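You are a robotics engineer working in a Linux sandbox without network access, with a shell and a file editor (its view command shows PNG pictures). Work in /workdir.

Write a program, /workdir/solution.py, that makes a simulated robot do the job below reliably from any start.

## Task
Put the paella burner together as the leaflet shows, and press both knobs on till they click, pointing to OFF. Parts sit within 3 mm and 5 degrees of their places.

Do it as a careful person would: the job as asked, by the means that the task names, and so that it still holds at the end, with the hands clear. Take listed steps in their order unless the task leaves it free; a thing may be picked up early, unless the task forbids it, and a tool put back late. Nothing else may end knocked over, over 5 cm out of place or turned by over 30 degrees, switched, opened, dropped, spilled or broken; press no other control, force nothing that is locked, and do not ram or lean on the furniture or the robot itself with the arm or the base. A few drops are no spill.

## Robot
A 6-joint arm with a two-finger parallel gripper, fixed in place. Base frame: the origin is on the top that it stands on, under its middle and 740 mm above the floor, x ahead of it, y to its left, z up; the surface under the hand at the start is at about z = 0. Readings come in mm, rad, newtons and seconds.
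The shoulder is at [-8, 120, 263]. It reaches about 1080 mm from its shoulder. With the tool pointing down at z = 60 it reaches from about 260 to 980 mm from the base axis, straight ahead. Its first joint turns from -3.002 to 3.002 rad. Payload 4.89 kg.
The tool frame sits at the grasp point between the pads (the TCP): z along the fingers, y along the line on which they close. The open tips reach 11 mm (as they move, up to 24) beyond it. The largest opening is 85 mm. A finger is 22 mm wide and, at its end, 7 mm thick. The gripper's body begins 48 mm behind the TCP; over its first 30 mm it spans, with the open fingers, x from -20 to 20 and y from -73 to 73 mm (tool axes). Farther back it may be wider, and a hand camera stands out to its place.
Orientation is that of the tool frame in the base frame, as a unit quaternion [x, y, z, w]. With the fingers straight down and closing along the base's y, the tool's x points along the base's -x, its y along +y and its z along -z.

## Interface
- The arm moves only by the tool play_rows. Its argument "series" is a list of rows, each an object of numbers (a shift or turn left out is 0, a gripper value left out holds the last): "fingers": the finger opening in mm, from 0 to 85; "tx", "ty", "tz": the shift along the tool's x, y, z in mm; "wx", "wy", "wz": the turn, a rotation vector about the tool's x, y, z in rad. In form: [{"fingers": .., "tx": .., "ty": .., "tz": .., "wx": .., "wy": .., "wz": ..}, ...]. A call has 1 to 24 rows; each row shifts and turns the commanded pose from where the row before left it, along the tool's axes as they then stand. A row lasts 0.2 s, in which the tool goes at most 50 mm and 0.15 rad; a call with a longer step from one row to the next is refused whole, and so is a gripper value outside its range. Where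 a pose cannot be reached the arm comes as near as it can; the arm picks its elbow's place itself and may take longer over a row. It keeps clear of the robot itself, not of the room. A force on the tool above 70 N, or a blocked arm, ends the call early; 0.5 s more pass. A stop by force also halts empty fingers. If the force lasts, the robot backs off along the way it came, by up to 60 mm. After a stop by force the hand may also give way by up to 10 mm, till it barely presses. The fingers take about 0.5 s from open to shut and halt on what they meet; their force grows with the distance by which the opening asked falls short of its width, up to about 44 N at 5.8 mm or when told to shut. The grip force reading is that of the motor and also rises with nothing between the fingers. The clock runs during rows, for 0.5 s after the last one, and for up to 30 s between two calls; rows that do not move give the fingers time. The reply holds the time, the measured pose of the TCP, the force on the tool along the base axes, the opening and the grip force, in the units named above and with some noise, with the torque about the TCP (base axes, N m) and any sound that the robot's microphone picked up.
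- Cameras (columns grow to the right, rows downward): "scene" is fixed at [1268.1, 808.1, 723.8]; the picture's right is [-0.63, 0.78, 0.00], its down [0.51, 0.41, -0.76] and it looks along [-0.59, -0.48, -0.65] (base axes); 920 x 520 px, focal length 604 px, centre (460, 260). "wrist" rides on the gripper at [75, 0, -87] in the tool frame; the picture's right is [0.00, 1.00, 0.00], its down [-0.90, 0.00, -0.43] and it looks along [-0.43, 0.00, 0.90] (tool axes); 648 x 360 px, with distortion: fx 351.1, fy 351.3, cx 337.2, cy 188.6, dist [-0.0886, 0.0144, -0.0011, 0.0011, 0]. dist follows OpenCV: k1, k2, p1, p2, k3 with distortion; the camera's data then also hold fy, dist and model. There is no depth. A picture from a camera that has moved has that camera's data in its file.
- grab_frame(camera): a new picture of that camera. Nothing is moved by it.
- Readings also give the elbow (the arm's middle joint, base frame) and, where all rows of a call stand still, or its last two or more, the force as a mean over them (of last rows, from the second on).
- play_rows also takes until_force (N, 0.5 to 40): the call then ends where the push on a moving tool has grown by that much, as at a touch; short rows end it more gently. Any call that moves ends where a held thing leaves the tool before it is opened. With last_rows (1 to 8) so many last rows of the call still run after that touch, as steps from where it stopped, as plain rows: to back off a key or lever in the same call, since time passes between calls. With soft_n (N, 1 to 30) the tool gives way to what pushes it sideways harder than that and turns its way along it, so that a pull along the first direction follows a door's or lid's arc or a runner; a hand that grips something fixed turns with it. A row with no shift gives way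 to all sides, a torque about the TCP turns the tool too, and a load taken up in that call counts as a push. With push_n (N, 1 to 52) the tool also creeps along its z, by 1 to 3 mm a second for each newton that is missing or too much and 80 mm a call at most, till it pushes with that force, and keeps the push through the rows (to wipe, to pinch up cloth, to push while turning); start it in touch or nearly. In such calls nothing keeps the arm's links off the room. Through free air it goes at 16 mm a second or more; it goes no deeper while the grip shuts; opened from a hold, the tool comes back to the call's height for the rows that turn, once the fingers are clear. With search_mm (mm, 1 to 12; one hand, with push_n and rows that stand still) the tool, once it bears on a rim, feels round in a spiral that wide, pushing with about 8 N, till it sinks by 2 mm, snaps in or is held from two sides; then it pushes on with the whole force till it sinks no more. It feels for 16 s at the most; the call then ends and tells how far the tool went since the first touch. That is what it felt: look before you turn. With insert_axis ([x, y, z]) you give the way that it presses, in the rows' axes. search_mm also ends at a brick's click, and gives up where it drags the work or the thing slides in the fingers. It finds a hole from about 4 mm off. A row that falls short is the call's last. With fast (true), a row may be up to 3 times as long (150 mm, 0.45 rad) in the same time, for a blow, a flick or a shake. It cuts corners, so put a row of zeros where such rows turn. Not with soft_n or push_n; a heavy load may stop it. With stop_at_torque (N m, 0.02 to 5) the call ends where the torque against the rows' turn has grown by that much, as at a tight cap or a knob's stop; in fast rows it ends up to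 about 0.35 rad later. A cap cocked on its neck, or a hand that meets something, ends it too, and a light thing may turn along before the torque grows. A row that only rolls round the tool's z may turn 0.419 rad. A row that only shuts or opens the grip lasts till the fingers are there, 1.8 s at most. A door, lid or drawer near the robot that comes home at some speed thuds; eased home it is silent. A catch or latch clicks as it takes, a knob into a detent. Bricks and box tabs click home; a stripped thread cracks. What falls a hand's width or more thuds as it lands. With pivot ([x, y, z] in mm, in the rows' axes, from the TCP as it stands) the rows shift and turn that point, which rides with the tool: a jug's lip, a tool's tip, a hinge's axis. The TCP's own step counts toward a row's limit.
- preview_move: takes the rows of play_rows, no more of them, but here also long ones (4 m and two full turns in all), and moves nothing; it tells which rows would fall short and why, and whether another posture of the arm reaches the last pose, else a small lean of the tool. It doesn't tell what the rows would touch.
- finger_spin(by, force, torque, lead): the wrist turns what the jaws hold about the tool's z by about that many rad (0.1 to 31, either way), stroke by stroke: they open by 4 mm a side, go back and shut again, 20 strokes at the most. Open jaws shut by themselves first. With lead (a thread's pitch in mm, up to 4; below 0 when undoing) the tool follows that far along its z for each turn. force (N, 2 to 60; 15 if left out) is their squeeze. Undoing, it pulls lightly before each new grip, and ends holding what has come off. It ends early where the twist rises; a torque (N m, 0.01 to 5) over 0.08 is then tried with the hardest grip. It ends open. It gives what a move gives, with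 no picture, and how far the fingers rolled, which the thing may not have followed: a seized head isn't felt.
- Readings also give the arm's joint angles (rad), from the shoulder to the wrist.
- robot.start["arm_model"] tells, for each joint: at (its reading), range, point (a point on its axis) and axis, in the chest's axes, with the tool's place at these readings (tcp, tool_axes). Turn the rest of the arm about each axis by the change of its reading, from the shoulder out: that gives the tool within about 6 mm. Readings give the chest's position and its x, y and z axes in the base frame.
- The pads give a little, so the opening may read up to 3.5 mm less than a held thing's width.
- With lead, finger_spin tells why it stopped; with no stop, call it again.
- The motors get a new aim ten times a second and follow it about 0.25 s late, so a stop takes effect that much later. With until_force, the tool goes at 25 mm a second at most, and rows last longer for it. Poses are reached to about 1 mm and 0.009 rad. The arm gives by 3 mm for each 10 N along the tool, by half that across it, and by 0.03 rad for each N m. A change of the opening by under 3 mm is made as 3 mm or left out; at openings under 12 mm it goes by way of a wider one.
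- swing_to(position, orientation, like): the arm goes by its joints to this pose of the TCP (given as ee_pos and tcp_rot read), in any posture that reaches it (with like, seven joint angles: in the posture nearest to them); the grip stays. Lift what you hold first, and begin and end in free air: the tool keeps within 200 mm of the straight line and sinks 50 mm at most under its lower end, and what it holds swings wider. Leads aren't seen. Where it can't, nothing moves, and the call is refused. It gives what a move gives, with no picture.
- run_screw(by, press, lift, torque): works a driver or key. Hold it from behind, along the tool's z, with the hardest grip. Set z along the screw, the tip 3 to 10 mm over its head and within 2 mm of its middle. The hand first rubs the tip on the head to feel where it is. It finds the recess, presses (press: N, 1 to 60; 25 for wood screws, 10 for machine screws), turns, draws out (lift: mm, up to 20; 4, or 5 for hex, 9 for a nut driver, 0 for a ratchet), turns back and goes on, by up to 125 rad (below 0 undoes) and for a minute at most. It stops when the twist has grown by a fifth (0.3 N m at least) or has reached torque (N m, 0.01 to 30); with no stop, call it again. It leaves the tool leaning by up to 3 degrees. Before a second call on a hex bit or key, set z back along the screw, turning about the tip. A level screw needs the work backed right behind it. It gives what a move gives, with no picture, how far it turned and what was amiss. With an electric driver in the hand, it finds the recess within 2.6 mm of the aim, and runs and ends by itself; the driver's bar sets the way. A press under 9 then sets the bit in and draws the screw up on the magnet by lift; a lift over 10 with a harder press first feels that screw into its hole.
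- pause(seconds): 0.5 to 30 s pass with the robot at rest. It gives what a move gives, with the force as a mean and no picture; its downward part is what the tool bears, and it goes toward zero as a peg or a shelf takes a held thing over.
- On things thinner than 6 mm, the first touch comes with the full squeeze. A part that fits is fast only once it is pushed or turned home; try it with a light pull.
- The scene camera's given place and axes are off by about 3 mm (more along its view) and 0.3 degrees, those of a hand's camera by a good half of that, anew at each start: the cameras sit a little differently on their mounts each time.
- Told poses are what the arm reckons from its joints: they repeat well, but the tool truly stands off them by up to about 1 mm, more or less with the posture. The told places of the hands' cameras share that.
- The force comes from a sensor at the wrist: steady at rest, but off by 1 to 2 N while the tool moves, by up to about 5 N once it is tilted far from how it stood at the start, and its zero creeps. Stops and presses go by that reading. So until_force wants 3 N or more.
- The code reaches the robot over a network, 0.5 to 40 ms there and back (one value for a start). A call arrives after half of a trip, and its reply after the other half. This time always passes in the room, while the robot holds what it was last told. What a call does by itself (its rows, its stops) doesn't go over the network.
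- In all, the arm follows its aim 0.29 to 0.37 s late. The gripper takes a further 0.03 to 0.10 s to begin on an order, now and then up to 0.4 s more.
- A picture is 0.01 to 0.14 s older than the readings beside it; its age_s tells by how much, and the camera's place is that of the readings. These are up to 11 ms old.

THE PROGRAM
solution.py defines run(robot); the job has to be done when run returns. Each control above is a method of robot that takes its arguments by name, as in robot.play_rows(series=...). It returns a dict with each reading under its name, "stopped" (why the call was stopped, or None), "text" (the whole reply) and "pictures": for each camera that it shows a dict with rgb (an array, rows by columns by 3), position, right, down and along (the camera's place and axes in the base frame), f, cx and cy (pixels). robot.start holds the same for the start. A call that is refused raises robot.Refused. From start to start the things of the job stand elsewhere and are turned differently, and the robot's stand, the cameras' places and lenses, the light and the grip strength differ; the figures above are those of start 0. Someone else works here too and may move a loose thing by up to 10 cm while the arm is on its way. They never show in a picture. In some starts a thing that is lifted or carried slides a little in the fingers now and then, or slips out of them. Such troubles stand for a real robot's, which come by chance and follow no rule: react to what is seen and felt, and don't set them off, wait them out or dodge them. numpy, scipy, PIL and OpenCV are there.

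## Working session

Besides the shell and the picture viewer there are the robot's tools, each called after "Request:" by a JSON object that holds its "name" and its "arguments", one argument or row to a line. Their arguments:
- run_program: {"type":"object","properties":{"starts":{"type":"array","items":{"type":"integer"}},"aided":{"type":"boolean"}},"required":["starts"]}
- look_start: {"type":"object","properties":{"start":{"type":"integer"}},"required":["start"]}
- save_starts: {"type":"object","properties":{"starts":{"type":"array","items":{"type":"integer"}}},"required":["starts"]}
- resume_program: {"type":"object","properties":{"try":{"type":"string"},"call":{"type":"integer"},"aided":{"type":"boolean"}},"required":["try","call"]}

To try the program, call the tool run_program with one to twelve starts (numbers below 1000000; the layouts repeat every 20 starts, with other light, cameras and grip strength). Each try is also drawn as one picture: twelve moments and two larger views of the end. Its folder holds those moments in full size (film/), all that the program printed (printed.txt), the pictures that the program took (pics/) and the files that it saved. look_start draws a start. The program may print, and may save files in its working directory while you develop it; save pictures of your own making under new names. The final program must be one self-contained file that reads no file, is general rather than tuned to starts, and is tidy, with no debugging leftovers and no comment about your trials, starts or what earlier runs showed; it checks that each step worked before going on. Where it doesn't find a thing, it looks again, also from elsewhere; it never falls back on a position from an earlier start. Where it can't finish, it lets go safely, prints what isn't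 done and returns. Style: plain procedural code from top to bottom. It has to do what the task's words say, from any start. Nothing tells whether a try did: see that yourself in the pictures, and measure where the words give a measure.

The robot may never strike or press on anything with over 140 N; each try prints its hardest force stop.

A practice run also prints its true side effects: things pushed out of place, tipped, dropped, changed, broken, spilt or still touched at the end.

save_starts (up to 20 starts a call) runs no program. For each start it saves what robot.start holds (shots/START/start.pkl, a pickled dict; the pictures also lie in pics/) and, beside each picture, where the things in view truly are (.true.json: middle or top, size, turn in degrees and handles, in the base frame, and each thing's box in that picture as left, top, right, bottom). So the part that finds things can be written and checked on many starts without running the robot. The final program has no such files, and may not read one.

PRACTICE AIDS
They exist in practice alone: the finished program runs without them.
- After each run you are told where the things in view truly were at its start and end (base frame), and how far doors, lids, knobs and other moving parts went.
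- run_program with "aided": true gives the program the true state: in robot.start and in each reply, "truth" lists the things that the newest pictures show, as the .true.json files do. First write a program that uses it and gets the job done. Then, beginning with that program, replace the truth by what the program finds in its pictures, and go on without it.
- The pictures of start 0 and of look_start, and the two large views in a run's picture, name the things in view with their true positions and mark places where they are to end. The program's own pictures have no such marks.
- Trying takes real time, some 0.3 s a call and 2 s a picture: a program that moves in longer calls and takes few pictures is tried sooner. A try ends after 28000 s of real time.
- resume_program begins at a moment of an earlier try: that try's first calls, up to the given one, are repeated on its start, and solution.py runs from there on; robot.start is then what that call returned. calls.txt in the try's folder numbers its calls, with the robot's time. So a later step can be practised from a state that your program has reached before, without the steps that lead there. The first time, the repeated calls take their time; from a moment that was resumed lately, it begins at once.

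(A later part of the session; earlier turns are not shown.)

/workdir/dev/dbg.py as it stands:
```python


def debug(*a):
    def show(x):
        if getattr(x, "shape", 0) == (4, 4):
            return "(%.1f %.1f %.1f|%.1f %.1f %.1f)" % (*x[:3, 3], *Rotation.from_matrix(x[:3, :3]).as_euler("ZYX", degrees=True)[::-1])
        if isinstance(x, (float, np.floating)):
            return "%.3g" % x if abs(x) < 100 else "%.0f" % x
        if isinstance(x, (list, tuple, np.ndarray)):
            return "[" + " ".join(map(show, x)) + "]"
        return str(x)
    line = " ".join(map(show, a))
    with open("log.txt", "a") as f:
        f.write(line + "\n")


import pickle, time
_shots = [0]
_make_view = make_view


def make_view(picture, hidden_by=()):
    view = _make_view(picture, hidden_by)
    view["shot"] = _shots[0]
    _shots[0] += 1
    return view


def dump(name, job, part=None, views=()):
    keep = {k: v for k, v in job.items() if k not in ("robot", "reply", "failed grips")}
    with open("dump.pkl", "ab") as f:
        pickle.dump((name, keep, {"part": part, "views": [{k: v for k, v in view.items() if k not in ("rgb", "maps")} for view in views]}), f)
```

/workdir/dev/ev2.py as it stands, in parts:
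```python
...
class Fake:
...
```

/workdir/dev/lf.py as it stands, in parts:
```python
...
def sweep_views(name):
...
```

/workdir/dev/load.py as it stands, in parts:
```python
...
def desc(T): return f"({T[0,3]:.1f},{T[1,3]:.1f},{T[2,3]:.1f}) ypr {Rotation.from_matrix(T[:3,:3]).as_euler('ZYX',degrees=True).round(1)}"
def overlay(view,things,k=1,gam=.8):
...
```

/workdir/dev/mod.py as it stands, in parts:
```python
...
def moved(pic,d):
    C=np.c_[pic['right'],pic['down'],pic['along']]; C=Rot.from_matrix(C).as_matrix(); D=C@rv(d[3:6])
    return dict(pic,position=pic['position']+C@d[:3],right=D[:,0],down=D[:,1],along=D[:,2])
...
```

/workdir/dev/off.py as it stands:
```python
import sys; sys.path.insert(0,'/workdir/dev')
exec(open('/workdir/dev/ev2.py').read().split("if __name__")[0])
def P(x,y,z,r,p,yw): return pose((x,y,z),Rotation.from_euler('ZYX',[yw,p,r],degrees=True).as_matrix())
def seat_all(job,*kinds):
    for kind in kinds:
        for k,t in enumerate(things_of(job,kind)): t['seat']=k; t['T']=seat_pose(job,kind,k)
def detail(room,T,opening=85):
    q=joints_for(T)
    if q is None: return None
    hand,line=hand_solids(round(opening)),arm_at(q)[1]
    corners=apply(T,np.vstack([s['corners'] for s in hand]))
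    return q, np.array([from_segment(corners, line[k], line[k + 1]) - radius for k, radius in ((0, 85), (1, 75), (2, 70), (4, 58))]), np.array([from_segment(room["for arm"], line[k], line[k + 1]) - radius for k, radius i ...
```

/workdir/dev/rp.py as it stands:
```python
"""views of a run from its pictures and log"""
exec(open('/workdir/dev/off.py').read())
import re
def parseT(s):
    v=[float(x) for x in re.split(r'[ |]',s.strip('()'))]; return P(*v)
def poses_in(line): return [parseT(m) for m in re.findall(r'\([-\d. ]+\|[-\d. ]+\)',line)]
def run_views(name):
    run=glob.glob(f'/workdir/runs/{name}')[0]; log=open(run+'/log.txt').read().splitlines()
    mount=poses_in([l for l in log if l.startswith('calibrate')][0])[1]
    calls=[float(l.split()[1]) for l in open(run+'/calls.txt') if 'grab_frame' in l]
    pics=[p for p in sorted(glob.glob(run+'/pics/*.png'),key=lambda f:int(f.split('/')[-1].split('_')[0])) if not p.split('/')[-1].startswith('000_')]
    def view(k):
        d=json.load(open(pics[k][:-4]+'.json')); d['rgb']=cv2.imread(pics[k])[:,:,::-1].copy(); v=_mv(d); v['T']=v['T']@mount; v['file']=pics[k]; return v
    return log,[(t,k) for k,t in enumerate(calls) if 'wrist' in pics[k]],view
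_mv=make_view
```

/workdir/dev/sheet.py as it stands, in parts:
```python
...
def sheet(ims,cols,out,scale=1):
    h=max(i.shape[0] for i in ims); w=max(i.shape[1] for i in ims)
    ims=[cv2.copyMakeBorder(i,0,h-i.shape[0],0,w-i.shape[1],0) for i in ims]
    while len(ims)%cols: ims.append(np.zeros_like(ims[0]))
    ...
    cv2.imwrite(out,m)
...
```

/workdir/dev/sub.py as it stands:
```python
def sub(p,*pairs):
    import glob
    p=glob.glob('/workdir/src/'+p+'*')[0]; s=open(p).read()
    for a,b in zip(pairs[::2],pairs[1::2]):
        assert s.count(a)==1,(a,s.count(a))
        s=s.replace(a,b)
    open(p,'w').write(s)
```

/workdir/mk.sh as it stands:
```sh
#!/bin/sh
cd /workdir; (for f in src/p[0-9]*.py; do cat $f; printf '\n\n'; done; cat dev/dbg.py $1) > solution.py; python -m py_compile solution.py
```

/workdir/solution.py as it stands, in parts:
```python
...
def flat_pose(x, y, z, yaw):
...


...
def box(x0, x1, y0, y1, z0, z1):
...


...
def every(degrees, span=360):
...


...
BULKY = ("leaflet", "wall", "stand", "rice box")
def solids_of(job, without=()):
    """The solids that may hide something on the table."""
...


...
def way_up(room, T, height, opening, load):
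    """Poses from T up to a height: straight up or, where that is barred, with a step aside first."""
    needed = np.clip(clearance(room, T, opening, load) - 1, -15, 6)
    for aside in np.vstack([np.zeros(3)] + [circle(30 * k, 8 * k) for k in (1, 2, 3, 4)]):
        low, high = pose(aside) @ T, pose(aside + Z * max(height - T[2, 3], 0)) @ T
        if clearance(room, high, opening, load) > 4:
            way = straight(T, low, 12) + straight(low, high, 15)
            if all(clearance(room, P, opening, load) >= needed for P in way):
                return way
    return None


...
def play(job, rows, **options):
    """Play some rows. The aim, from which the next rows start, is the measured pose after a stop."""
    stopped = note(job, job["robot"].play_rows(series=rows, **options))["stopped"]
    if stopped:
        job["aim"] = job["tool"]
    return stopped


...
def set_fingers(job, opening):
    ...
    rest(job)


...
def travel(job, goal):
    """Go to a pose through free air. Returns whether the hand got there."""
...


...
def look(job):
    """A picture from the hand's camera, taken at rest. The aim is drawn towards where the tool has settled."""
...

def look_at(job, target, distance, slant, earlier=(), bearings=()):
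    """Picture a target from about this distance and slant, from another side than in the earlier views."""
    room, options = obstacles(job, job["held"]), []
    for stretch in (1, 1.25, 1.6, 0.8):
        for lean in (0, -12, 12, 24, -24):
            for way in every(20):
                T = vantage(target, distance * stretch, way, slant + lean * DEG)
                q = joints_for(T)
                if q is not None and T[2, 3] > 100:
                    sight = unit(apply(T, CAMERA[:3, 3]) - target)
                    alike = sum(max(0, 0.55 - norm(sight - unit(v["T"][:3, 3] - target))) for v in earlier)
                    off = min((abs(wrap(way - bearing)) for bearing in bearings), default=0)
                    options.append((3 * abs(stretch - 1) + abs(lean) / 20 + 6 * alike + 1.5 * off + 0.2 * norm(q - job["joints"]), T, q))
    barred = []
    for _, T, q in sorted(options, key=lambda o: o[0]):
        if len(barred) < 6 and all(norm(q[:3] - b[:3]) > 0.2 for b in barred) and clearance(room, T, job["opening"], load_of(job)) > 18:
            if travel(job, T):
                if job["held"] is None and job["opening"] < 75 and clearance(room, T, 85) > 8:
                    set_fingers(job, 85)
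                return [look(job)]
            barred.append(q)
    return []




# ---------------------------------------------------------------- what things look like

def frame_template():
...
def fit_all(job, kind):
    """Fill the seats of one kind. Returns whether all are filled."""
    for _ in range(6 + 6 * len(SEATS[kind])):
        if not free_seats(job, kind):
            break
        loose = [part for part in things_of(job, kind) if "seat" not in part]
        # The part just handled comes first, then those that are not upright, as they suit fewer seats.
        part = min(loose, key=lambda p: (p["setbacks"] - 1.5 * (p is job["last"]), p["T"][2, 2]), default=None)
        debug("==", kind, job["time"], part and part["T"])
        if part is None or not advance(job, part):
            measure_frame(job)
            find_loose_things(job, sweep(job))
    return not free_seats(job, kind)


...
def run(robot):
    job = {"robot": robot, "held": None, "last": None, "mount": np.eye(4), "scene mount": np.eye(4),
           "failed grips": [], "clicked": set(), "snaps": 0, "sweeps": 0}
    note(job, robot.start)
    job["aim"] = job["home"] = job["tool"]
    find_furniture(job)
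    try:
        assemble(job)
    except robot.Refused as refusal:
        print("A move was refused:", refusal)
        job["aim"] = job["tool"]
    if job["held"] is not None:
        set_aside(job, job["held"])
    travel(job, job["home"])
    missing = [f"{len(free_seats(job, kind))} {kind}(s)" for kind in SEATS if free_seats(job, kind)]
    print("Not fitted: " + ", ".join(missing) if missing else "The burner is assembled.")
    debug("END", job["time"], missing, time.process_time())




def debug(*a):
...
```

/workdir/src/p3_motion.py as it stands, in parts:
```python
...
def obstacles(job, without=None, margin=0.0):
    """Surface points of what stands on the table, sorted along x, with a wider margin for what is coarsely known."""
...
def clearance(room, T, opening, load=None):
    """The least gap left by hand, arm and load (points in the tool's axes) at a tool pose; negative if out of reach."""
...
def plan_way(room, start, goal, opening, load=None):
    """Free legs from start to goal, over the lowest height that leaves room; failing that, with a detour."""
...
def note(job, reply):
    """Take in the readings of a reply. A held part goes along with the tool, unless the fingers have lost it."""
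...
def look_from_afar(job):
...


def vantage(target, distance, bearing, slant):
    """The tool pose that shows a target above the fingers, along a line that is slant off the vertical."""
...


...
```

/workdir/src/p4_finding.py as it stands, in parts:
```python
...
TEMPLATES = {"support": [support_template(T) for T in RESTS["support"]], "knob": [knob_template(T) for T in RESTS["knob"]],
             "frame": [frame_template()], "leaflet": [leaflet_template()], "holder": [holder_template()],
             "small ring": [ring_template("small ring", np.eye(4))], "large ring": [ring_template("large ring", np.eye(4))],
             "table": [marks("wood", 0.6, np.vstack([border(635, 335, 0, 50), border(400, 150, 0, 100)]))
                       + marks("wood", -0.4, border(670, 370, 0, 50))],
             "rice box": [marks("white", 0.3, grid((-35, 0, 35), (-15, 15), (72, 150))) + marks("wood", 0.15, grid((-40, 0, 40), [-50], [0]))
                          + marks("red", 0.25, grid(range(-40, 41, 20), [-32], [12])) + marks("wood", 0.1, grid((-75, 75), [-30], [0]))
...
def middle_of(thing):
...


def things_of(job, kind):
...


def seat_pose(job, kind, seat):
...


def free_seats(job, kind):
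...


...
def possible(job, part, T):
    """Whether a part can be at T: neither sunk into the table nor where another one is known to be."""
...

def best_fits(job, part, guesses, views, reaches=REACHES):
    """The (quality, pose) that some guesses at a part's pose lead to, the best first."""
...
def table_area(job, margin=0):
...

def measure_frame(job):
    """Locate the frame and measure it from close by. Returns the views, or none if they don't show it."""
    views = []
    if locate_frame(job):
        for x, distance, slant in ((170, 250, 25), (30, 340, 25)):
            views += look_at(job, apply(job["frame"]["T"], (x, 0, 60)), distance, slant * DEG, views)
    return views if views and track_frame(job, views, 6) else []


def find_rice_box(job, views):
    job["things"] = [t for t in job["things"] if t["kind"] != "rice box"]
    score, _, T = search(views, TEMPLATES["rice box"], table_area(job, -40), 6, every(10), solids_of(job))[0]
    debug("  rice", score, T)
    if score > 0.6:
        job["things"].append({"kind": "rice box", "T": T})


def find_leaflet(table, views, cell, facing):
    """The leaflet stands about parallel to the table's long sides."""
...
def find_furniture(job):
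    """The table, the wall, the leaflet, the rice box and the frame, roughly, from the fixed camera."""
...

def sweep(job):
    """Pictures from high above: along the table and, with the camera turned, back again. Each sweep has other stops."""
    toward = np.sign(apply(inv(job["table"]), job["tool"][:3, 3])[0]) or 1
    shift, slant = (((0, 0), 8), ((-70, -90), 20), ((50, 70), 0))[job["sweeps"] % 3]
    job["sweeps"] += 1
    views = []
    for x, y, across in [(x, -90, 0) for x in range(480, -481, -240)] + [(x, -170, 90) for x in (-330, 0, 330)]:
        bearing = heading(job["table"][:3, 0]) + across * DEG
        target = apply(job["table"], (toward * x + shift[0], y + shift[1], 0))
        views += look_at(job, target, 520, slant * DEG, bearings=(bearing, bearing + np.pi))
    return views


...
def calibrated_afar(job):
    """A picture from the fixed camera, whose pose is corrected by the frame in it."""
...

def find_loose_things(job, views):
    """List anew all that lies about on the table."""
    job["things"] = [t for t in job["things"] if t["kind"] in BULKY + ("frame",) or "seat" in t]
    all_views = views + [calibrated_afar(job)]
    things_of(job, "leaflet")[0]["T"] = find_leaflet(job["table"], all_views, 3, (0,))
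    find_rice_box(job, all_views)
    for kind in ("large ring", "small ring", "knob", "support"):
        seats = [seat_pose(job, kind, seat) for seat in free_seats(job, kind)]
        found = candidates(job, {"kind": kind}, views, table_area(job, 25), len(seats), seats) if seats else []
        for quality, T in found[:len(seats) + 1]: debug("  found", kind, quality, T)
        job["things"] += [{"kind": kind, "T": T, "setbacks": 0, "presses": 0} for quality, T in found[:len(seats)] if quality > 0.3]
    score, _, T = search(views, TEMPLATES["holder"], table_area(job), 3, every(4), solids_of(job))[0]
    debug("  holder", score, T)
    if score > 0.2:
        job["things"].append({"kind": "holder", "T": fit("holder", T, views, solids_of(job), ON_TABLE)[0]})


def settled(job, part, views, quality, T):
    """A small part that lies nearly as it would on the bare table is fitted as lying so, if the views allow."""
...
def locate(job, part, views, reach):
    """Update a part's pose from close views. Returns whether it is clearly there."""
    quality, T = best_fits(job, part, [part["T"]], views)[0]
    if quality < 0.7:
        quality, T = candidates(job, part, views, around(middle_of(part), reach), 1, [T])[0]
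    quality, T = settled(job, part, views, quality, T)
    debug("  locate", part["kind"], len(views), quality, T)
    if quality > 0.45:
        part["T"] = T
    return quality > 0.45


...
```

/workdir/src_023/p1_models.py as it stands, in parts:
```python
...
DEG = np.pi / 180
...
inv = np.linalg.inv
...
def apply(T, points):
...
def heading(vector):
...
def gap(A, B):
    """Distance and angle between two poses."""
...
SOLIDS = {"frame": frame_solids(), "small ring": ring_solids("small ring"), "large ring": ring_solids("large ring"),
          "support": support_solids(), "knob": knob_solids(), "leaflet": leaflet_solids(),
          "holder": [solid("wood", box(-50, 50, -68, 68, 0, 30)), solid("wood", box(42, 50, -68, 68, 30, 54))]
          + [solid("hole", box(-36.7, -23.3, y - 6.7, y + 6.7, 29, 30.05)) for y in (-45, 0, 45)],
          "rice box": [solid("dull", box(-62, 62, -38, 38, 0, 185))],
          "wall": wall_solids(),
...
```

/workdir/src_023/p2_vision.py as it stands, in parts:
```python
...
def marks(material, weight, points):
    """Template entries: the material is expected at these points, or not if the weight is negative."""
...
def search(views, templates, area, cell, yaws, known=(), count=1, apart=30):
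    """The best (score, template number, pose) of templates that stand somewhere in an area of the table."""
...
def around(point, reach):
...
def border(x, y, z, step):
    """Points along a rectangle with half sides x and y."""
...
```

```bash
cd /workdir && export OMP_NUM_THREADS=1 OPENBLAS_NUM_THREADS=1 && cat > dev/st1.py <<'E'
exec(open('/workdir/dev/off.py').read())
ims=[]
for n in map(int,sys.argv[1:]):
    st=pickle.load(open(f'/workdir/shots/{n}/start.pkl','rb'))
    job={"robot":Fake(st),"held":None,"mount":np.eye(4),"scene mount":np.eye(4),"failed grips":[],"snaps":0}
    note(job,st); job['aim']=job['tool']; find_furniture(job); room=obstacles(job); T=job['tool']
    print(n,desc(T),detail(room,T)[1:], 'leaflet rel',desc(inv(things_of(job,'leaflet')[0]['T'])@T))
    goal=vantage(apply(job['frame']['T'],(60,0,50)),480,heading(job['frame']['T'][:3,3]),8*DEG)
    w=plan_way(room,T,goal,85)
    print('   ',desc(goal),clearance(room,goal,85),w and [(desc(l[-1]),[round(clearance(room,P,85)) for P in l]) for l in w])
    v=look_from_afar(job); ims.append(overlay(v,[(t['kind'],t['T']) for t in job['things'] if t['kind'] in('leaflet','rice box')],1,1))
sheet(ims,2,'/tmp/a.png',.7)
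E
python dev/st1.py 60 66 127 108
```

```text
60 (459.6,-118.4,370.1) ypr [180.   0. 180.] (array([286.14, 285.09, 272.32,  78.59]), array([ 96.28,  70.65, -10.94, -16.94,  39.03]), -16.9) leaflet rel (80.5,130.7,370.1) ypr [ -6.   0. 180.]
    (612.6,312.9,428.2) ypr [-148.8   -9.  -180. ] 25.0 [('(482.6,-63.0,370.1) ypr [180.   0. 180.]', [-13, -8, -2, 3, 10, 16, 16]), ('(612.6,312.9,428.2) ypr [-148.8   -9.  -180. ]', [25, 25, 25, 25, 25, 25, 25, 25, 25, 25, 25, 25, 25, 25]), ('(612.6,312.9,428.2) ypr [-148.8   -9.  -180. ]', [25, 25])]
66 (5.9,-560.1,381.9) ypr [180.   0. 180.] (array([427.51, 422.07, 365.83,  78.62]), array([100.77,  55.63, -14.9 ,  16.09, 117.14]), -14.9) leaflet rel (-89.4,98.6,381.9) ypr [ 86.   0. 180.]
    (330.4,-399.0,428.2) ypr [125.7  -9.  180. ] 25.0 [('(65.9,-560.1,381.9) ypr [180.   0. 180.]', [-11, -8, -4, 0, 4, 7, 7]), ('(330.4,-399.0,428.2) ypr [125.7  -9.  180. ]', [14, 21, 25, 25, 25, 25, 25, 25, 25, 25, 25, 25, 25]), ('(330.4,-399.0,428.2) ypr [125.7  -9.  180. ]', [25, 25])]
127 (-14.3,-560.1,332.7) ypr [ 179.9    0.  -180. ] (array([417.68, 412.51, 368.14,  78.7 ]), array([100.18,  43.46, -21.71,  25.61, 119.35]), -21.7) leaflet rel (-84.1,100.3,332.7) ypr [  89.9    0.  -180. ]
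    (322.3,-462.6,428.2) ypr [122.4  -9.  180. ] 25.0 None
108 (627.0,-53.7,299.9) ypr [-180.     0.   179.9] (array([400.1 , 395.76, 343.98,  80.48]), array([ 96.11, 111.68,   9.17,   3.17, 102.85]), 3.2) leaflet rel (-109.7,75.9,299.9) ypr [  2.    0.  179.9]
    (523.5,283.3,428.2) ypr [-154.1   -9.  -180. ] 25.0 [('(648.2,-32.5,299.9) ypr [-180.     0.   179.9]', [8, 14, 19, 19]), ('(523.5,283.3,428.2) ypr [-154.1   -9.  -180. ]', [25, 25, 25, 25, 25, 25, 25, 25, 25, 25, 25, 25, 25]), ('(523.5,283.3,428.2) ypr [-154.1   -9.  -180. ]', [25, 25])]
```

View /tmp/a.png

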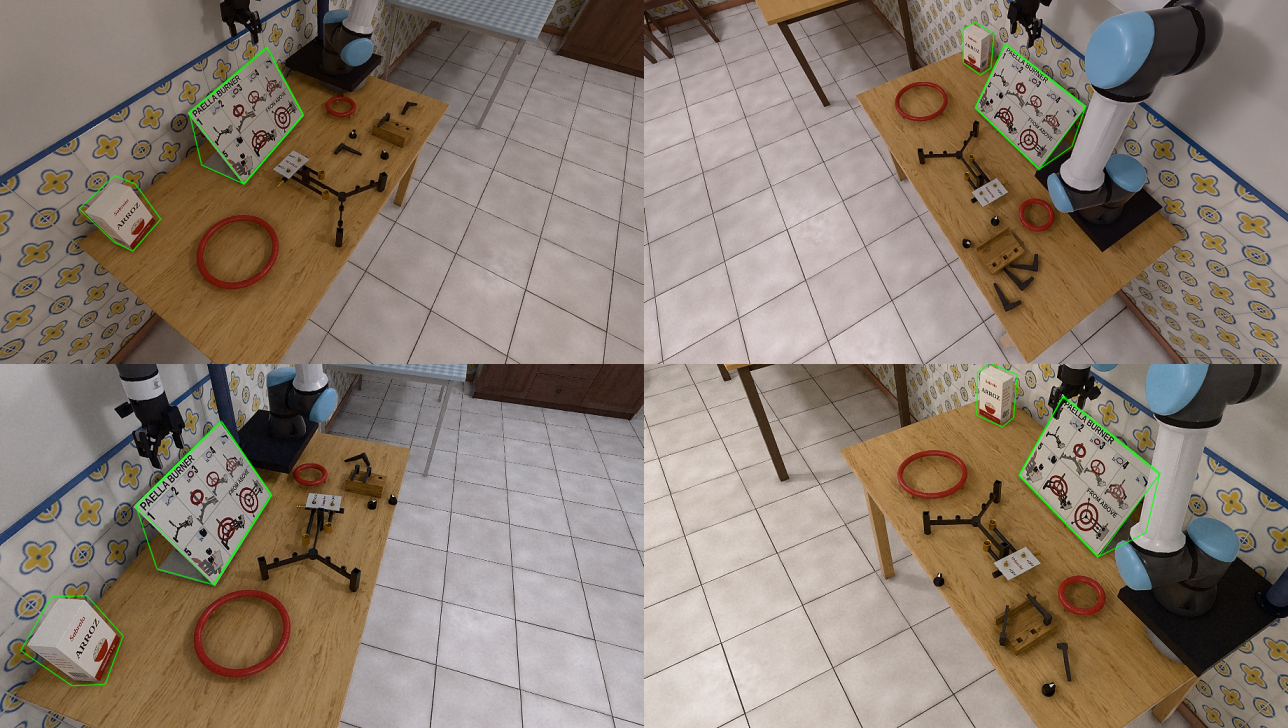

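```bash
cd /workdir && export OMP_NUM_THREADS=1 OPENBLAS_NUM_THREADS=1 && cat > dev/tb.py <<'E'
exec(open('/workdir/dev/lf.py').read().split("if __name__=='__main__':\n  for name")[0])
res=pickle.load(open('/tmp/lf4.pkl','rb'))
tpl=[marks("wood", 0.5, np.vstack([border(650-d, 350-d, 0, 40) for d in (4,12,24)])) + marks("wood", -0.5, np.vstack([border(650+d, 350+d, 0, 40) for d in (4,12,24)]))]
for name in sys.argv[1:]:
    n=int(name.split('start')[1]); vs=sweep_views(name)
    mates=[e['table'] for m,e,*_ in res if m%20==n%20]; t0=time.time()
    s,_,T=search(vs,tpl,around(mates[0][:3,3],70),4,heading(mates[0][:3,0])+np.arange(-3,3.1,.5)*DEG,SOLIDS['stand'])[0]
    print(name,round(s,2),desc(T),[tuple((inv(T)@M)[:2,3].round().astype(int).tolist()) for M in mates],round(time.time()-t0,1),flush=True)
E
python dev/tb.py $(ls runs | grep ^024) 020_start3 020_start10 020_start16 020_start1 020_start6 020_start15
```

```text
024_start40 0.48 (546.0,134.0,0.0) ypr [179.5   0.    0. ] [(2, -14), (-10, -2), (-22, 10), (2, 10), (2, 10), (2, -2)] 0.2
024_start41 0.45 (546.0,86.0,0.0) ypr [179.5   0.    0. ] [(14, -2), (2, -2), (2, -2), (2, 10), (-10, -2), (-10, -2)] 0.2
024_start42 0.46 (546.0,86.0,0.0) ypr [180.   0.   0.] [(-10, -2), (26, -14), (2, -14), (14, -14), (2, 10), (-10, -2), (2, -14)] 0.2
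024_start44 0.47 (546.0,86.0,0.0) ypr [-179.5    0.     0. ] [(2, -2), (2, -2), (-10, -2), (-10, -2), (-10, -2), (-10, 10)] 0.2
024_start46 0.39 (186.0,-398.0,0.0) ypr [89.5  0.   0. ] [(6, 2), (-6, 2), (6, 2), (-6, 2), (-6, 2), (6, -10)] 0.2
024_start48 0.49 (546.0,134.0,0.0) ypr [179.5   0.    0. ] [(-10, -2), (-10, -2), (2, -2), (2, -2), (2, -2), (-10, -2)] 0.2
024_start49 0.44 (546.0,90.0,0.0) ypr [179.5   0.    0. ] [(-10, 2), (-10, 2), (2, 2), (2, 2), (14, 2), (2, -10), (2, -10)] 0.2
024_start52 0.47 (550.0,82.0,0.0) ypr [179.5   0.    0. ] [(6, -6), (-6, -6), (6, -6), (-6, 6), (6, -6), (6, -6)] 0.2
024_start53 0.45 (546.0,86.0,0.0) ypr [180.   0.   0.] [(2, -2), (-10, -2), (-10, 10), (-10, 10), (2, 10), (2, -2)] 0.2
024_start55 0.43 (182.0,-450.0,0.0) ypr [89.5  0.   0. ] [(-2, -2), (-2, -2), (-2, -2), (-14, -14), (-2, -2), (10, -2)] 0.2
024_start56 0.41 (186.0,-394.0,0.0) ypr [90.  0.  0.] [(-10, 2), (2, -22), (-10, 2), (-10, -10), (-22, 14), (-10, -10)] 0.2
020_start3 0.47 (550.0,-34.0,0.0) ypr [0.5 0.  0. ] [(-6, 14), (6, 2), (6, 2), (6, 2), (-6, 2), (6, -10)] 0.2
020_start10 0.44 (546.0,34.0,0.0) ypr [-179.5    0.     0. ] [(-10, 6), (-10, -30), (2, 6), (-22, -6), (2, 6), (14, -6)] 0.2
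020_start16 0.41 (182.0,-398.0,0.0) ypr [89.5  0.   0. ] [(-6, -2), (6, -26), (-6, -2), (-6, -14), (-18, 10), (-6, -14)] 0.2
020_start1 0.46 (546.0,82.0,0.0) ypr [179.5   0.    0. ] [(14, -6), (2, -6), (2, -6), (2, 6), (-10, -6), (-10, -6)] 0.2
020_start6 0.42 (186.0,-398.0,0.0) ypr [89.5  0.   0. ] [(6, 2), (-6, 2), (6, 2), (-6, 2), (-6, 2), (6, -10)] 0.2
020_start15 0.45 (182.0,-450.0,0.0) ypr [89.5  0.   0. ] [(-2, -2), (-2, -2), (-2, -2), (-14, -14), (-2, -2), (10, -2)] 0.2
```

```bash
cd /workdir && export OMP_NUM_THREADS=1 OPENBLAS_NUM_THREADS=1 && python - <<'E'
exec(open('dev/sub.py').read())
s=open('src/p4_finding.py').read()
a=s.index('def find_rice_box('); b=s.index('def sweep(')
s=s[:a]+'''def find_leaflet(table, views, cell):
    """Score and pose of the leaflet, which stands about parallel to the wall."""
    yaws = heading(table[:3, 0]) + np.arange(-24, 25, cell / 3) * DEG
    score, _, T = search(views, TEMPLATES["leaflet"], apply(table, border(450, 260, 0, 10)), cell, yaws, SOLIDS["stand"])[0]
    return score, T


def find_bulky_things(job, views, cell):
    """List anew the robot's stand, the wall, the leaflet and the rice box."""
    poses = {"stand": np.eye(4), "wall": job["table"], "leaflet": find_leaflet(job["table"], views, cell)[1]}
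    job["things"] = [t for t in job["things"] if t["kind"] not in BULKY] + [{"kind": kind, "T": T} for kind, T in poses.items()]
    score, _, T = search(views, TEMPLATES["rice box"], table_area(job, -40), 6, every(10), solids_of(job))[0]
    debug("  table", job["table"], "leaflet", poses["leaflet"], "rice", score, T)
    if score > 0.6:
        job["things"].append({"kind": "rice box", "T": T})


def first_look(job):
    """The table, the frame and the bulky things, roughly, from the fixed camera. The leaflet tells where the wall is."""
    views = [look_from_afar(job)]
    table = search(views, TEMPLATES["table"], around(np.zeros(2), 800), 12, every(2, 180))[0][2]
    job["table"] = max((table @ flat_pose(0, 0, 0, yaw) for yaw in every(180)), key=lambda T: find_leaflet(T, views, 6)[0])
    job["frame"] = {"kind": "frame", "T": search(views, TEMPLATES["frame"], table_area(job), 5, every(3), SOLIDS["stand"])[0][2]}
    job["things"] = [job["frame"]]
    find_bulky_things(job, views, 6)


'''+s[b:]
open('src/p4_finding.py','w').write(s)
sub('p4','''def find_loose_things(job, views):
    """List anew all that lies about on the table."""
    job["things"] = [t for t in job["things"] if t["kind"] in BULKY + ("frame",) or "seat" in t]
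    all_views = views + [calibrated_afar(job)]
    things_of(job, "leaflet")[0]["T"] = find_leaflet(job["table"], all_views, 3, (0,))
    find_rice_box(job, all_views)
''','''def survey(job):
    """Look the table over and list anew all that lies about on it."""
    views, table = sweep(job), job["table"]
    job["things"] = [t for t in job["things"] if t["kind"] in BULKY + ("frame",) or "seat" in t]
    yaws = heading(table[:3, 0]) + np.linspace(-3, 3, 13) * DEG
    job["table"] = search(views, TEMPLATES["table's edge"], around(table[:3, 3], 70), 4, yaws, SOLIDS["stand"])[0][2]
    find_bulky_things(job, views + [calibrated_afar(job)], 3)
''',
'''             "rice box": [marks(''','''             "table's edge": [[mark for d in (-24, -12, -4, 4, 12, 24) for mark in marks("wood", -np.sign(d) / 6, border(650 + d, 350 + d, 0, 40))]],
             "rice box": [marks(''',
'''bearings=(bearing, bearing + np.pi))
    return views
''','''bearings=(bearing, bearing + np.pi))
    return views or [look_from_afar(job)]
''')
sub('p3','np.clip(clearance(room, T, opening, load) - 1, -15, 6)','np.clip(clearance(room, T, opening, load) - 1, -50, 6)')
sub('p6','''            measure_frame(job)
            find_loose_things(job, sweep(job))
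''','''            measure_frame(job)
            survey(job)
''','''    find_loose_things(job, sweep(job))
    if all(''','''    survey(job)
    if all(''','''    job["aim"] = job["home"] = job["tool"]
    find_furniture(job)
''','''    job["aim"] = job["tool"]
    first_look(job)
''','''    travel(job, job["home"])
''','''    go_to_view(job, middle_of(job["frame"]), 480, 0)
''')
sub('p3','''def look_at(job, target, distance, slant, earlier=(), bearings=()):
    """Picture a target from about this distance and slant, from another side than in the earlier views."""
''','''def go_to_view(job, target, distance, slant, earlier=(), bearings=()):
    """Bring the camera to about this distance and slant from a target, on another side than in the earlier views."""
''','''                    set_fingers(job, 85)
                return [look(job)]
            barred.append(q)
    return []
''','''                    set_fingers(job, 85)
                return True
            barred.append(q)
    return False


def look_at(job, target, distance, slant, earlier=(), bearings=()):
    """A list with one view of a target, or an empty one if the hand cannot get there."""
    return [look(job)] if go_to_view(job, target, distance, slant, earlier, bearings) else []
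''')
E
sed -i 's/find_furniture/first_look/g' dev/*.py; ./mk.sh; python dev/st1.py 60 66 127 108 | cut -c1-250; grep -n "find_loose_things\|find_furniture" solution.py
```

```text
60 (459.6,-118.4,370.1) ypr [180.   0. 180.] (array([286.14, 285.09, 272.32,  78.59]), array([ 96.28,  75.17, -10.23, -16.23,  38.09]), -16.2) leaflet rel (80.5,130.7,370.1) ypr [ -6.   0. 180.]
    (612.6,312.9,428.2) ypr [-148.8   -9.  -180. ] 25.0 [('(482.6,-63.0,370.1) ypr [180.   0. 180.]', [-10, -3, 3, 6, 11, 15, 15]), ('(612.6,312.9,428.2) ypr [-148.8   -9.  -180. ]', [25, 25, 25, 25, 25, 25, 25, 25, 25, 25, 25, 25, 25, 25]), ('(612.6
66 (5.9,-560.1,381.9) ypr [180.   0. 180.] (array([427.51, 422.07, 365.83,  78.62]), array([100.77,  55.63, -14.9 ,  17.35, 116.  ]), -14.9) leaflet rel (-89.4,98.6,381.9) ypr [ 86.   0. 180.]
    (330.4,-399.0,428.2) ypr [125.7  -9.  180. ] 25.0 [('(65.9,-560.1,381.9) ypr [180.   0. 180.]', [-11, -8, -4, 0, 4, 7, 7]), ('(330.4,-399.0,428.2) ypr [125.7  -9.  180. ]', [14, 21, 25, 25, 25, 25, 25, 25, 25, 25, 25, 25, 25]), ('(330.4,-399.0,42
127 (-14.3,-560.1,332.7) ypr [ 179.9    0.  -180. ] (array([417.68, 412.51, 368.14,  78.7 ]), array([100.18,  43.46, -21.71,  26.77, 117.34]), -21.7) leaflet rel (-84.1,100.3,332.7) ypr [  89.9    0.  -180. ]
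    (322.3,-462.6,428.2) ypr [122.4  -9.  180. ] 25.0 [('(75.7,-560.1,332.7) ypr [ 179.9    0.  -180. ]', [-18, -14, -9, -5, -1, 3, 7, 11, 11]), ('(322.3,-462.6,428.2) ypr [ 122.4   -9.  -180. ]', [17, 24, 25, 25, 25, 25, 25, 25, 25, 25, 25, 25, 25])
108 (627.0,-53.7,299.9) ypr [-180.     0.   179.9] (array([400.1 , 395.76, 343.98,  80.48]), array([ 96.11, 110.38,  10.97,   4.97, 100.97]), 5.0) leaflet rel (-109.7,75.9,299.9) ypr [  2.    0.  179.9]
    (523.5,283.3,428.2) ypr [-154.1   -9.  -180. ] 25.0 [('(627.0,-53.7,299.9) ypr [-180.     0.   179.9]', [5, 5]), ('(523.5,283.3,428.2) ypr [-154.1   -9.  -180. ]', [23, 25, 25, 25, 25, 25, 25, 25, 25, 25, 25, 25, 25]), ('(523.5,283.3,428.2) ypr [
```

```bash
cd /workdir && cat > dev/sum.py <<'E'
import sys,glob,re
for r in sorted(glob.glob(f'/workdir/runs/{sys.argv[1]}*')):
    L=open(r+'/log.txt').read().splitlines(); out=[]; cur=''; prev=''
    for l in L:
        t=l.split()
        if l.startswith('=='): cur=(t[1][0].upper() if t[2]=='ring' else t[1][0])+l.split('(')[0].split()[-1]
        e=None
        if 'no way' in l: e='noway'
        elif 'fell short' in l: e='SHORT'
        elif 'passed its limit' in l or 'blocked' in l: e='FORCE'
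        elif 'left the tool' in l: e='LOST'
        elif 'thud' in l: e='thud'
        elif l.startswith('  before grip') and float(t[2])<.3: e='moved(%s)'%t[2]
        elif 'changed by as much' in l and prev.startswith('  before grip'): e='BUMP'
        elif l.startswith('  felt'): e='felt'
        elif l.startswith('  pressed'): e='press'
        elif l.startswith('  fallen'): e='fallen'
        elif l.startswith('  push'): e='push'+('None' if 'None' in l else '')
        elif l.startswith('  move None'): e='NOMOVE'
        elif l.startswith('  move [None'): e='via'
        elif l.startswith('    slipped'): e='slip'
        elif l.startswith('  gripped') and float(t[-2])<4: e='EMPTY'
        elif l.startswith('  table') and cur: e='survey'
        elif l.startswith('check') and float(t[2] if t[1] in('knob','support') else t[3])<.55: e='check:'+t[1]+(t[2] if t[1] in('knob','support') else t[3])
        elif l.startswith('calibrate') and float(t[2])<.85: e='cal'+t[2]
        if e and (not out or out[-1]!=cur+':'+e): out.append(cur+':'+e)
        prev=l
    print(r.split('/')[-1],L[-1],' '.join(out))
E
python dev/sum.py 024
```

```text
024_start40 END 673 [] 96.6 S65.4:noway S65.4:via s322:slip
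024_start41 END 674 [] 105 s299:pushNone s299:NOMOVE s311:fallen s375:felt s445:slip k507:felt k586:felt
024_start42 END 771 [] 116 S63.4:moved(0) S97:via S173:BUMP s361:via s361:FORCE s424:slip
024_start44 END 654 [] 83.4 s248:slip s312:via s376:slip
024_start46 END 801 [] 127 S101:via S101:slip S197:slip s347:slip s416:slip s479:via s479:LOST s527:slip
024_start48 END 635 [] 77 S87.5:noway
024_start49 END 598 [] 73.5 s256:slip
024_start52 END 709 [] 85.6 s231:slip s231:felt s349:via s349:slip s406:slip s472:slip s472:felt k543:slip k612:moved(0)
024_start53 END 613 [] 74.5 s250:moved(0.257) s269:slip s336:felt k464:slip k532:slip
024_start55 END 725 [] 116 :noway S70.9:noway S70.9:via S156:noway s305:slip s305:felt s374:slip s438:via s498:slip k565:felt
024_start56 END 816 [] 136 S80.8:via S80.8:LOST S138:fallen S138:via L360:LOST L389:moved(0) s476:slip k668:felt
```

```bash
cd /workdir && grep -A32 "^== support 299" runs/024_start41/log.txt | cut -c1-150; echo ......; grep -A42 "^== small ring 80.8" runs/024_start56/log.txt | cut -c1-150
```

```text
== support 299 (454.1 218.7 94.5|0.0 -0.1 -5.1)
    settled 0.78 0.512 (-1.3 -0.6 6.8|-4.1 2.2 -5.1)
  locate support 1 0.78 (506.7 227.3 9.0|-113.1 -84.4 -73.0)
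  locate support 2 0.56 (538.3 223.4 17.1|-12.9 31.0 166.5)
  state None []
  push None
  move None
== support 311 (538.3 223.4 17.1|-12.9 31.0 166.5)
  locate support 1 0.356 (461.5 246.7 40.5|171.2 -7.1 -4.2)
    settled 0.286 0.24 (-0.5 0.1 -1.4|2.0 -0.5 0.7)
  locate support 1 0.286 (253.0 237.2 32.1|178.0 -0.5 173.2)
  locate support 1 0.563 (523.7 238.8 8.9|-99.7 -78.9 -84.8)
  locate support 2 0.216 (514.9 238.0 13.9|-122.9 -77.1 -60.1)
    frame 0.868 (0.3 -0.5 -0.0|-0.0 0.0 -0.1)
  fallen 0.818 (453.9 219.8 84.9|0.4 2.1 -4.4)
  locate support 1 0.817 (454.5 218.5 83.0|-1.2 1.2 -4.2)
  locate support 2 0.826 (453.8 219.9 85.0|0.7 2.1 -4.4)
    frame 0.911 (0.0 0.0 -0.0|-0.0 0.0 -0.0)
  state 0 [(0.5 0.6 0.5|0.7 2.1 0.9)]
== support 375 (102.1 380.1 21.0|-0.1 31.0 -179.1)
    settled 0.892 0.895 (0.1 -0.0 -0.2|0.1 0.2 -0.0)
  locate support 1 0.895 (102.6 380.1 22.3|-0.0 32.0 -179.3)
    settled 0.927 0.926 (-0.0 0.0 -0.1|0.1 0.2 -0.0)
  locate support 2 0.926 (102.7 379.9 22.5|-0.0 32.0 -179.2)
  state None []
  move [2 1.37 0 16 32 32 0 (83.7 379.7 49.0|-180.0 -32.0 0.8) (689.3 327.8 84.5|0.0 -0.0 -125.3)]
  before grip 0.805 (0.1 -0.3 0.0|0.0 -0.0 -0.0)
  gripped (0.2 -0.8 -0.2|0.0 0.1 0.1) 15.9 24.7
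    in hand 0.81 0 (-0.4 -1.2 0.0|0.0 0.2 -0.0) 15.9
    frame 0.904 (-0.1 0.1 0.0|0.0 -0.0 -0.0)
    in hand 0.763 0 (1.3 -0.1 0.0|0.0 0.3 0.0) 15.9
    frame 0.978 (-0.1 0.0 0.0|0.0 -0.0 0.0)
    in hand 0.776 0 (0.2 0.1 0.0|-0.0 0.1 0.0) 15.9
......
== small ring 80.8 (199.8 -119.9 -0.0|-0.0 0.5 -4.4)
  locate small ring 1 0.846 (199.1 -120.1 0.4|0.2 3.6 -4.5)
  locate small ring 2 0.75 (200.1 -120.1 -0.1|0.1 0.4 -4.4)
  ring turn 0.0455 0.216 (200.1 -120.1 -0.1|0.4 -0.1 89.5)
  state None []
  move [None 21 5.25 20 36 36 0 (204.3 -175.3 39.2|179.8 -25.4 179.6) (171.8 -423.6 -0.5|0.0 0.0 30.0)]
  before grip 0.756 (-0.3 -0.1 -0.0|0.0 -0.1 -0.2)
  gripped (0.3 -0.3 -0.6|0.1 0.1 0.3) 20.1 34.8
    in hand 0.809 0 (-0.0 0.1 0.0|-0.2 -0.1 0.8) 20.1
      ~ 138 None stopped in row 7: the held thing left the tool; the commanded pose is  [2.2 -0.7 0.8]
== small ring 138 (240.5 -271.7 95.4|0.0 -0.4 59.1)
  locate small ring 1 0.00924 (238.3 -271.1 102.0|-1.8 10.9 58.8)
  locate small ring 1 0.605 (246.1 -209.2 15.3|26.2 15.0 3.5)
  locate small ring 2 0.102 (248.2 -206.5 8.7|27.4 11.9 1.8)
  locate small ring 1 0.314 (244.5 -204.0 33.8|48.9 20.5 8.0)
  locate small ring 1 0.587 (240.4 -200.2 31.7|53.2 24.3 11.8)
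  locate small ring 2 0.224 (241.0 -200.7 35.3|53.3 23.7 11.0)
    frame 0.907 (0.5 0.0 -0.0|0.0 0.0 -0.0)
  fallen 0.762 (263.5 -231.7 30.8|-1.2 44.8 134.4)
  locate small ring 1 0.757 (263.6 -231.9 32.0|-1.9 44.8 133.8)
  locate small ring 2 0.638 (263.7 -231.9 31.4|-1.6 44.8 134.1)
  ring turn 0.038 0.381 (263.7 -231.9 31.4|-44.4 7.1 53.6)
  state None []
  move [None 24.3 6 20 36 36 0 (283.0 -235.4 101.2|-175.6 -7.1 -126.4) (143.6 -662.2 -0.5|0.0 0.0 120.0)]
  before grip 0.622 (-0.1 -0.0 -0.0|0.0 -0.0 -0.1)
  gripped (0.3 -0.2 -0.3|0.0 -0.2 0.0) 19.7 34.9
    in hand 0.59 0 (0.1 0.1 -0.0|4.6 0.4 0.7) 19
    in hand 0.686 0 (6.1 -0.8 3.2|1.5 0.3 3.9) 18.7
      ~ 273 None stopped in row 12: the force on the tool changed by as much as was ask [1.3 -0.7 -0.6]
  laid (0.6 0.1 0.3|0.0 -0.0 -0.3)
== small ring 278 (143.2 -661.7 -0.2|0.0 -0.0 119.7)
  locate small ring 1 0.839 (142.7 -662.0 -0.8|0.9 1.1 120.0)
  locate small ring 2 0.793 (142.8 -661.7 -0.4|-0.0 0.0 119.9)
  ring turn 0.0481 0.37 (142.8 -661.7 -0.4|-0.0 0.0 119.9)
  state None []
  move [0 3.83 2 18 34 34 3 (197.8 -661.7 33.1|180.0 -0.0 89.9) (305.7 -473.2 55.5|-0.1 -0.1 87.1)]
  before grip 0.735 (-0.1 0.3 0.1|-0.0 -0.0 0.1)
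  gripped (-0.0 -0.2 0.0|-0.0 0.2 0.0) 18.7 35.1
    in hand 0.726 0 (-0.1 1.2 -0.2|-0.1 -0.2 1.1) 18.7
    frame 0.949 (-0.7 0.2 0.0|-0.0 0.0 0.0)
    scene 0.976 (0.3 -0.0 -0.3|0.0 -0.0 -0.0)
    in hand 0.658 0 (3.0 -0.3 0.2|-1.2 0.5 -2.7) 18
    frame 0.922 (-0.4 0.2 0.0|-0.0 0.0 0.0)
```

```bash
cd /workdir && export OMP_NUM_THREADS=1 OPENBLAS_NUM_THREADS=1 && python - <<'E'
exec(open('dev/sub.py').read())
sub('p4','''    quality, T = best_fits(job, part, [part["T"]], views)[0]
''','''    seats = [seat_pose(job, part["kind"], seat) for seat in free_seats(job, part["kind"])]
    quality, T = best_fits(job, part, [part["T"]] + [S for S in seats if gap(S, part["T"])[0] < reach], views)[0]
''')
E
./mk.sh
```

```text
(no output)
```

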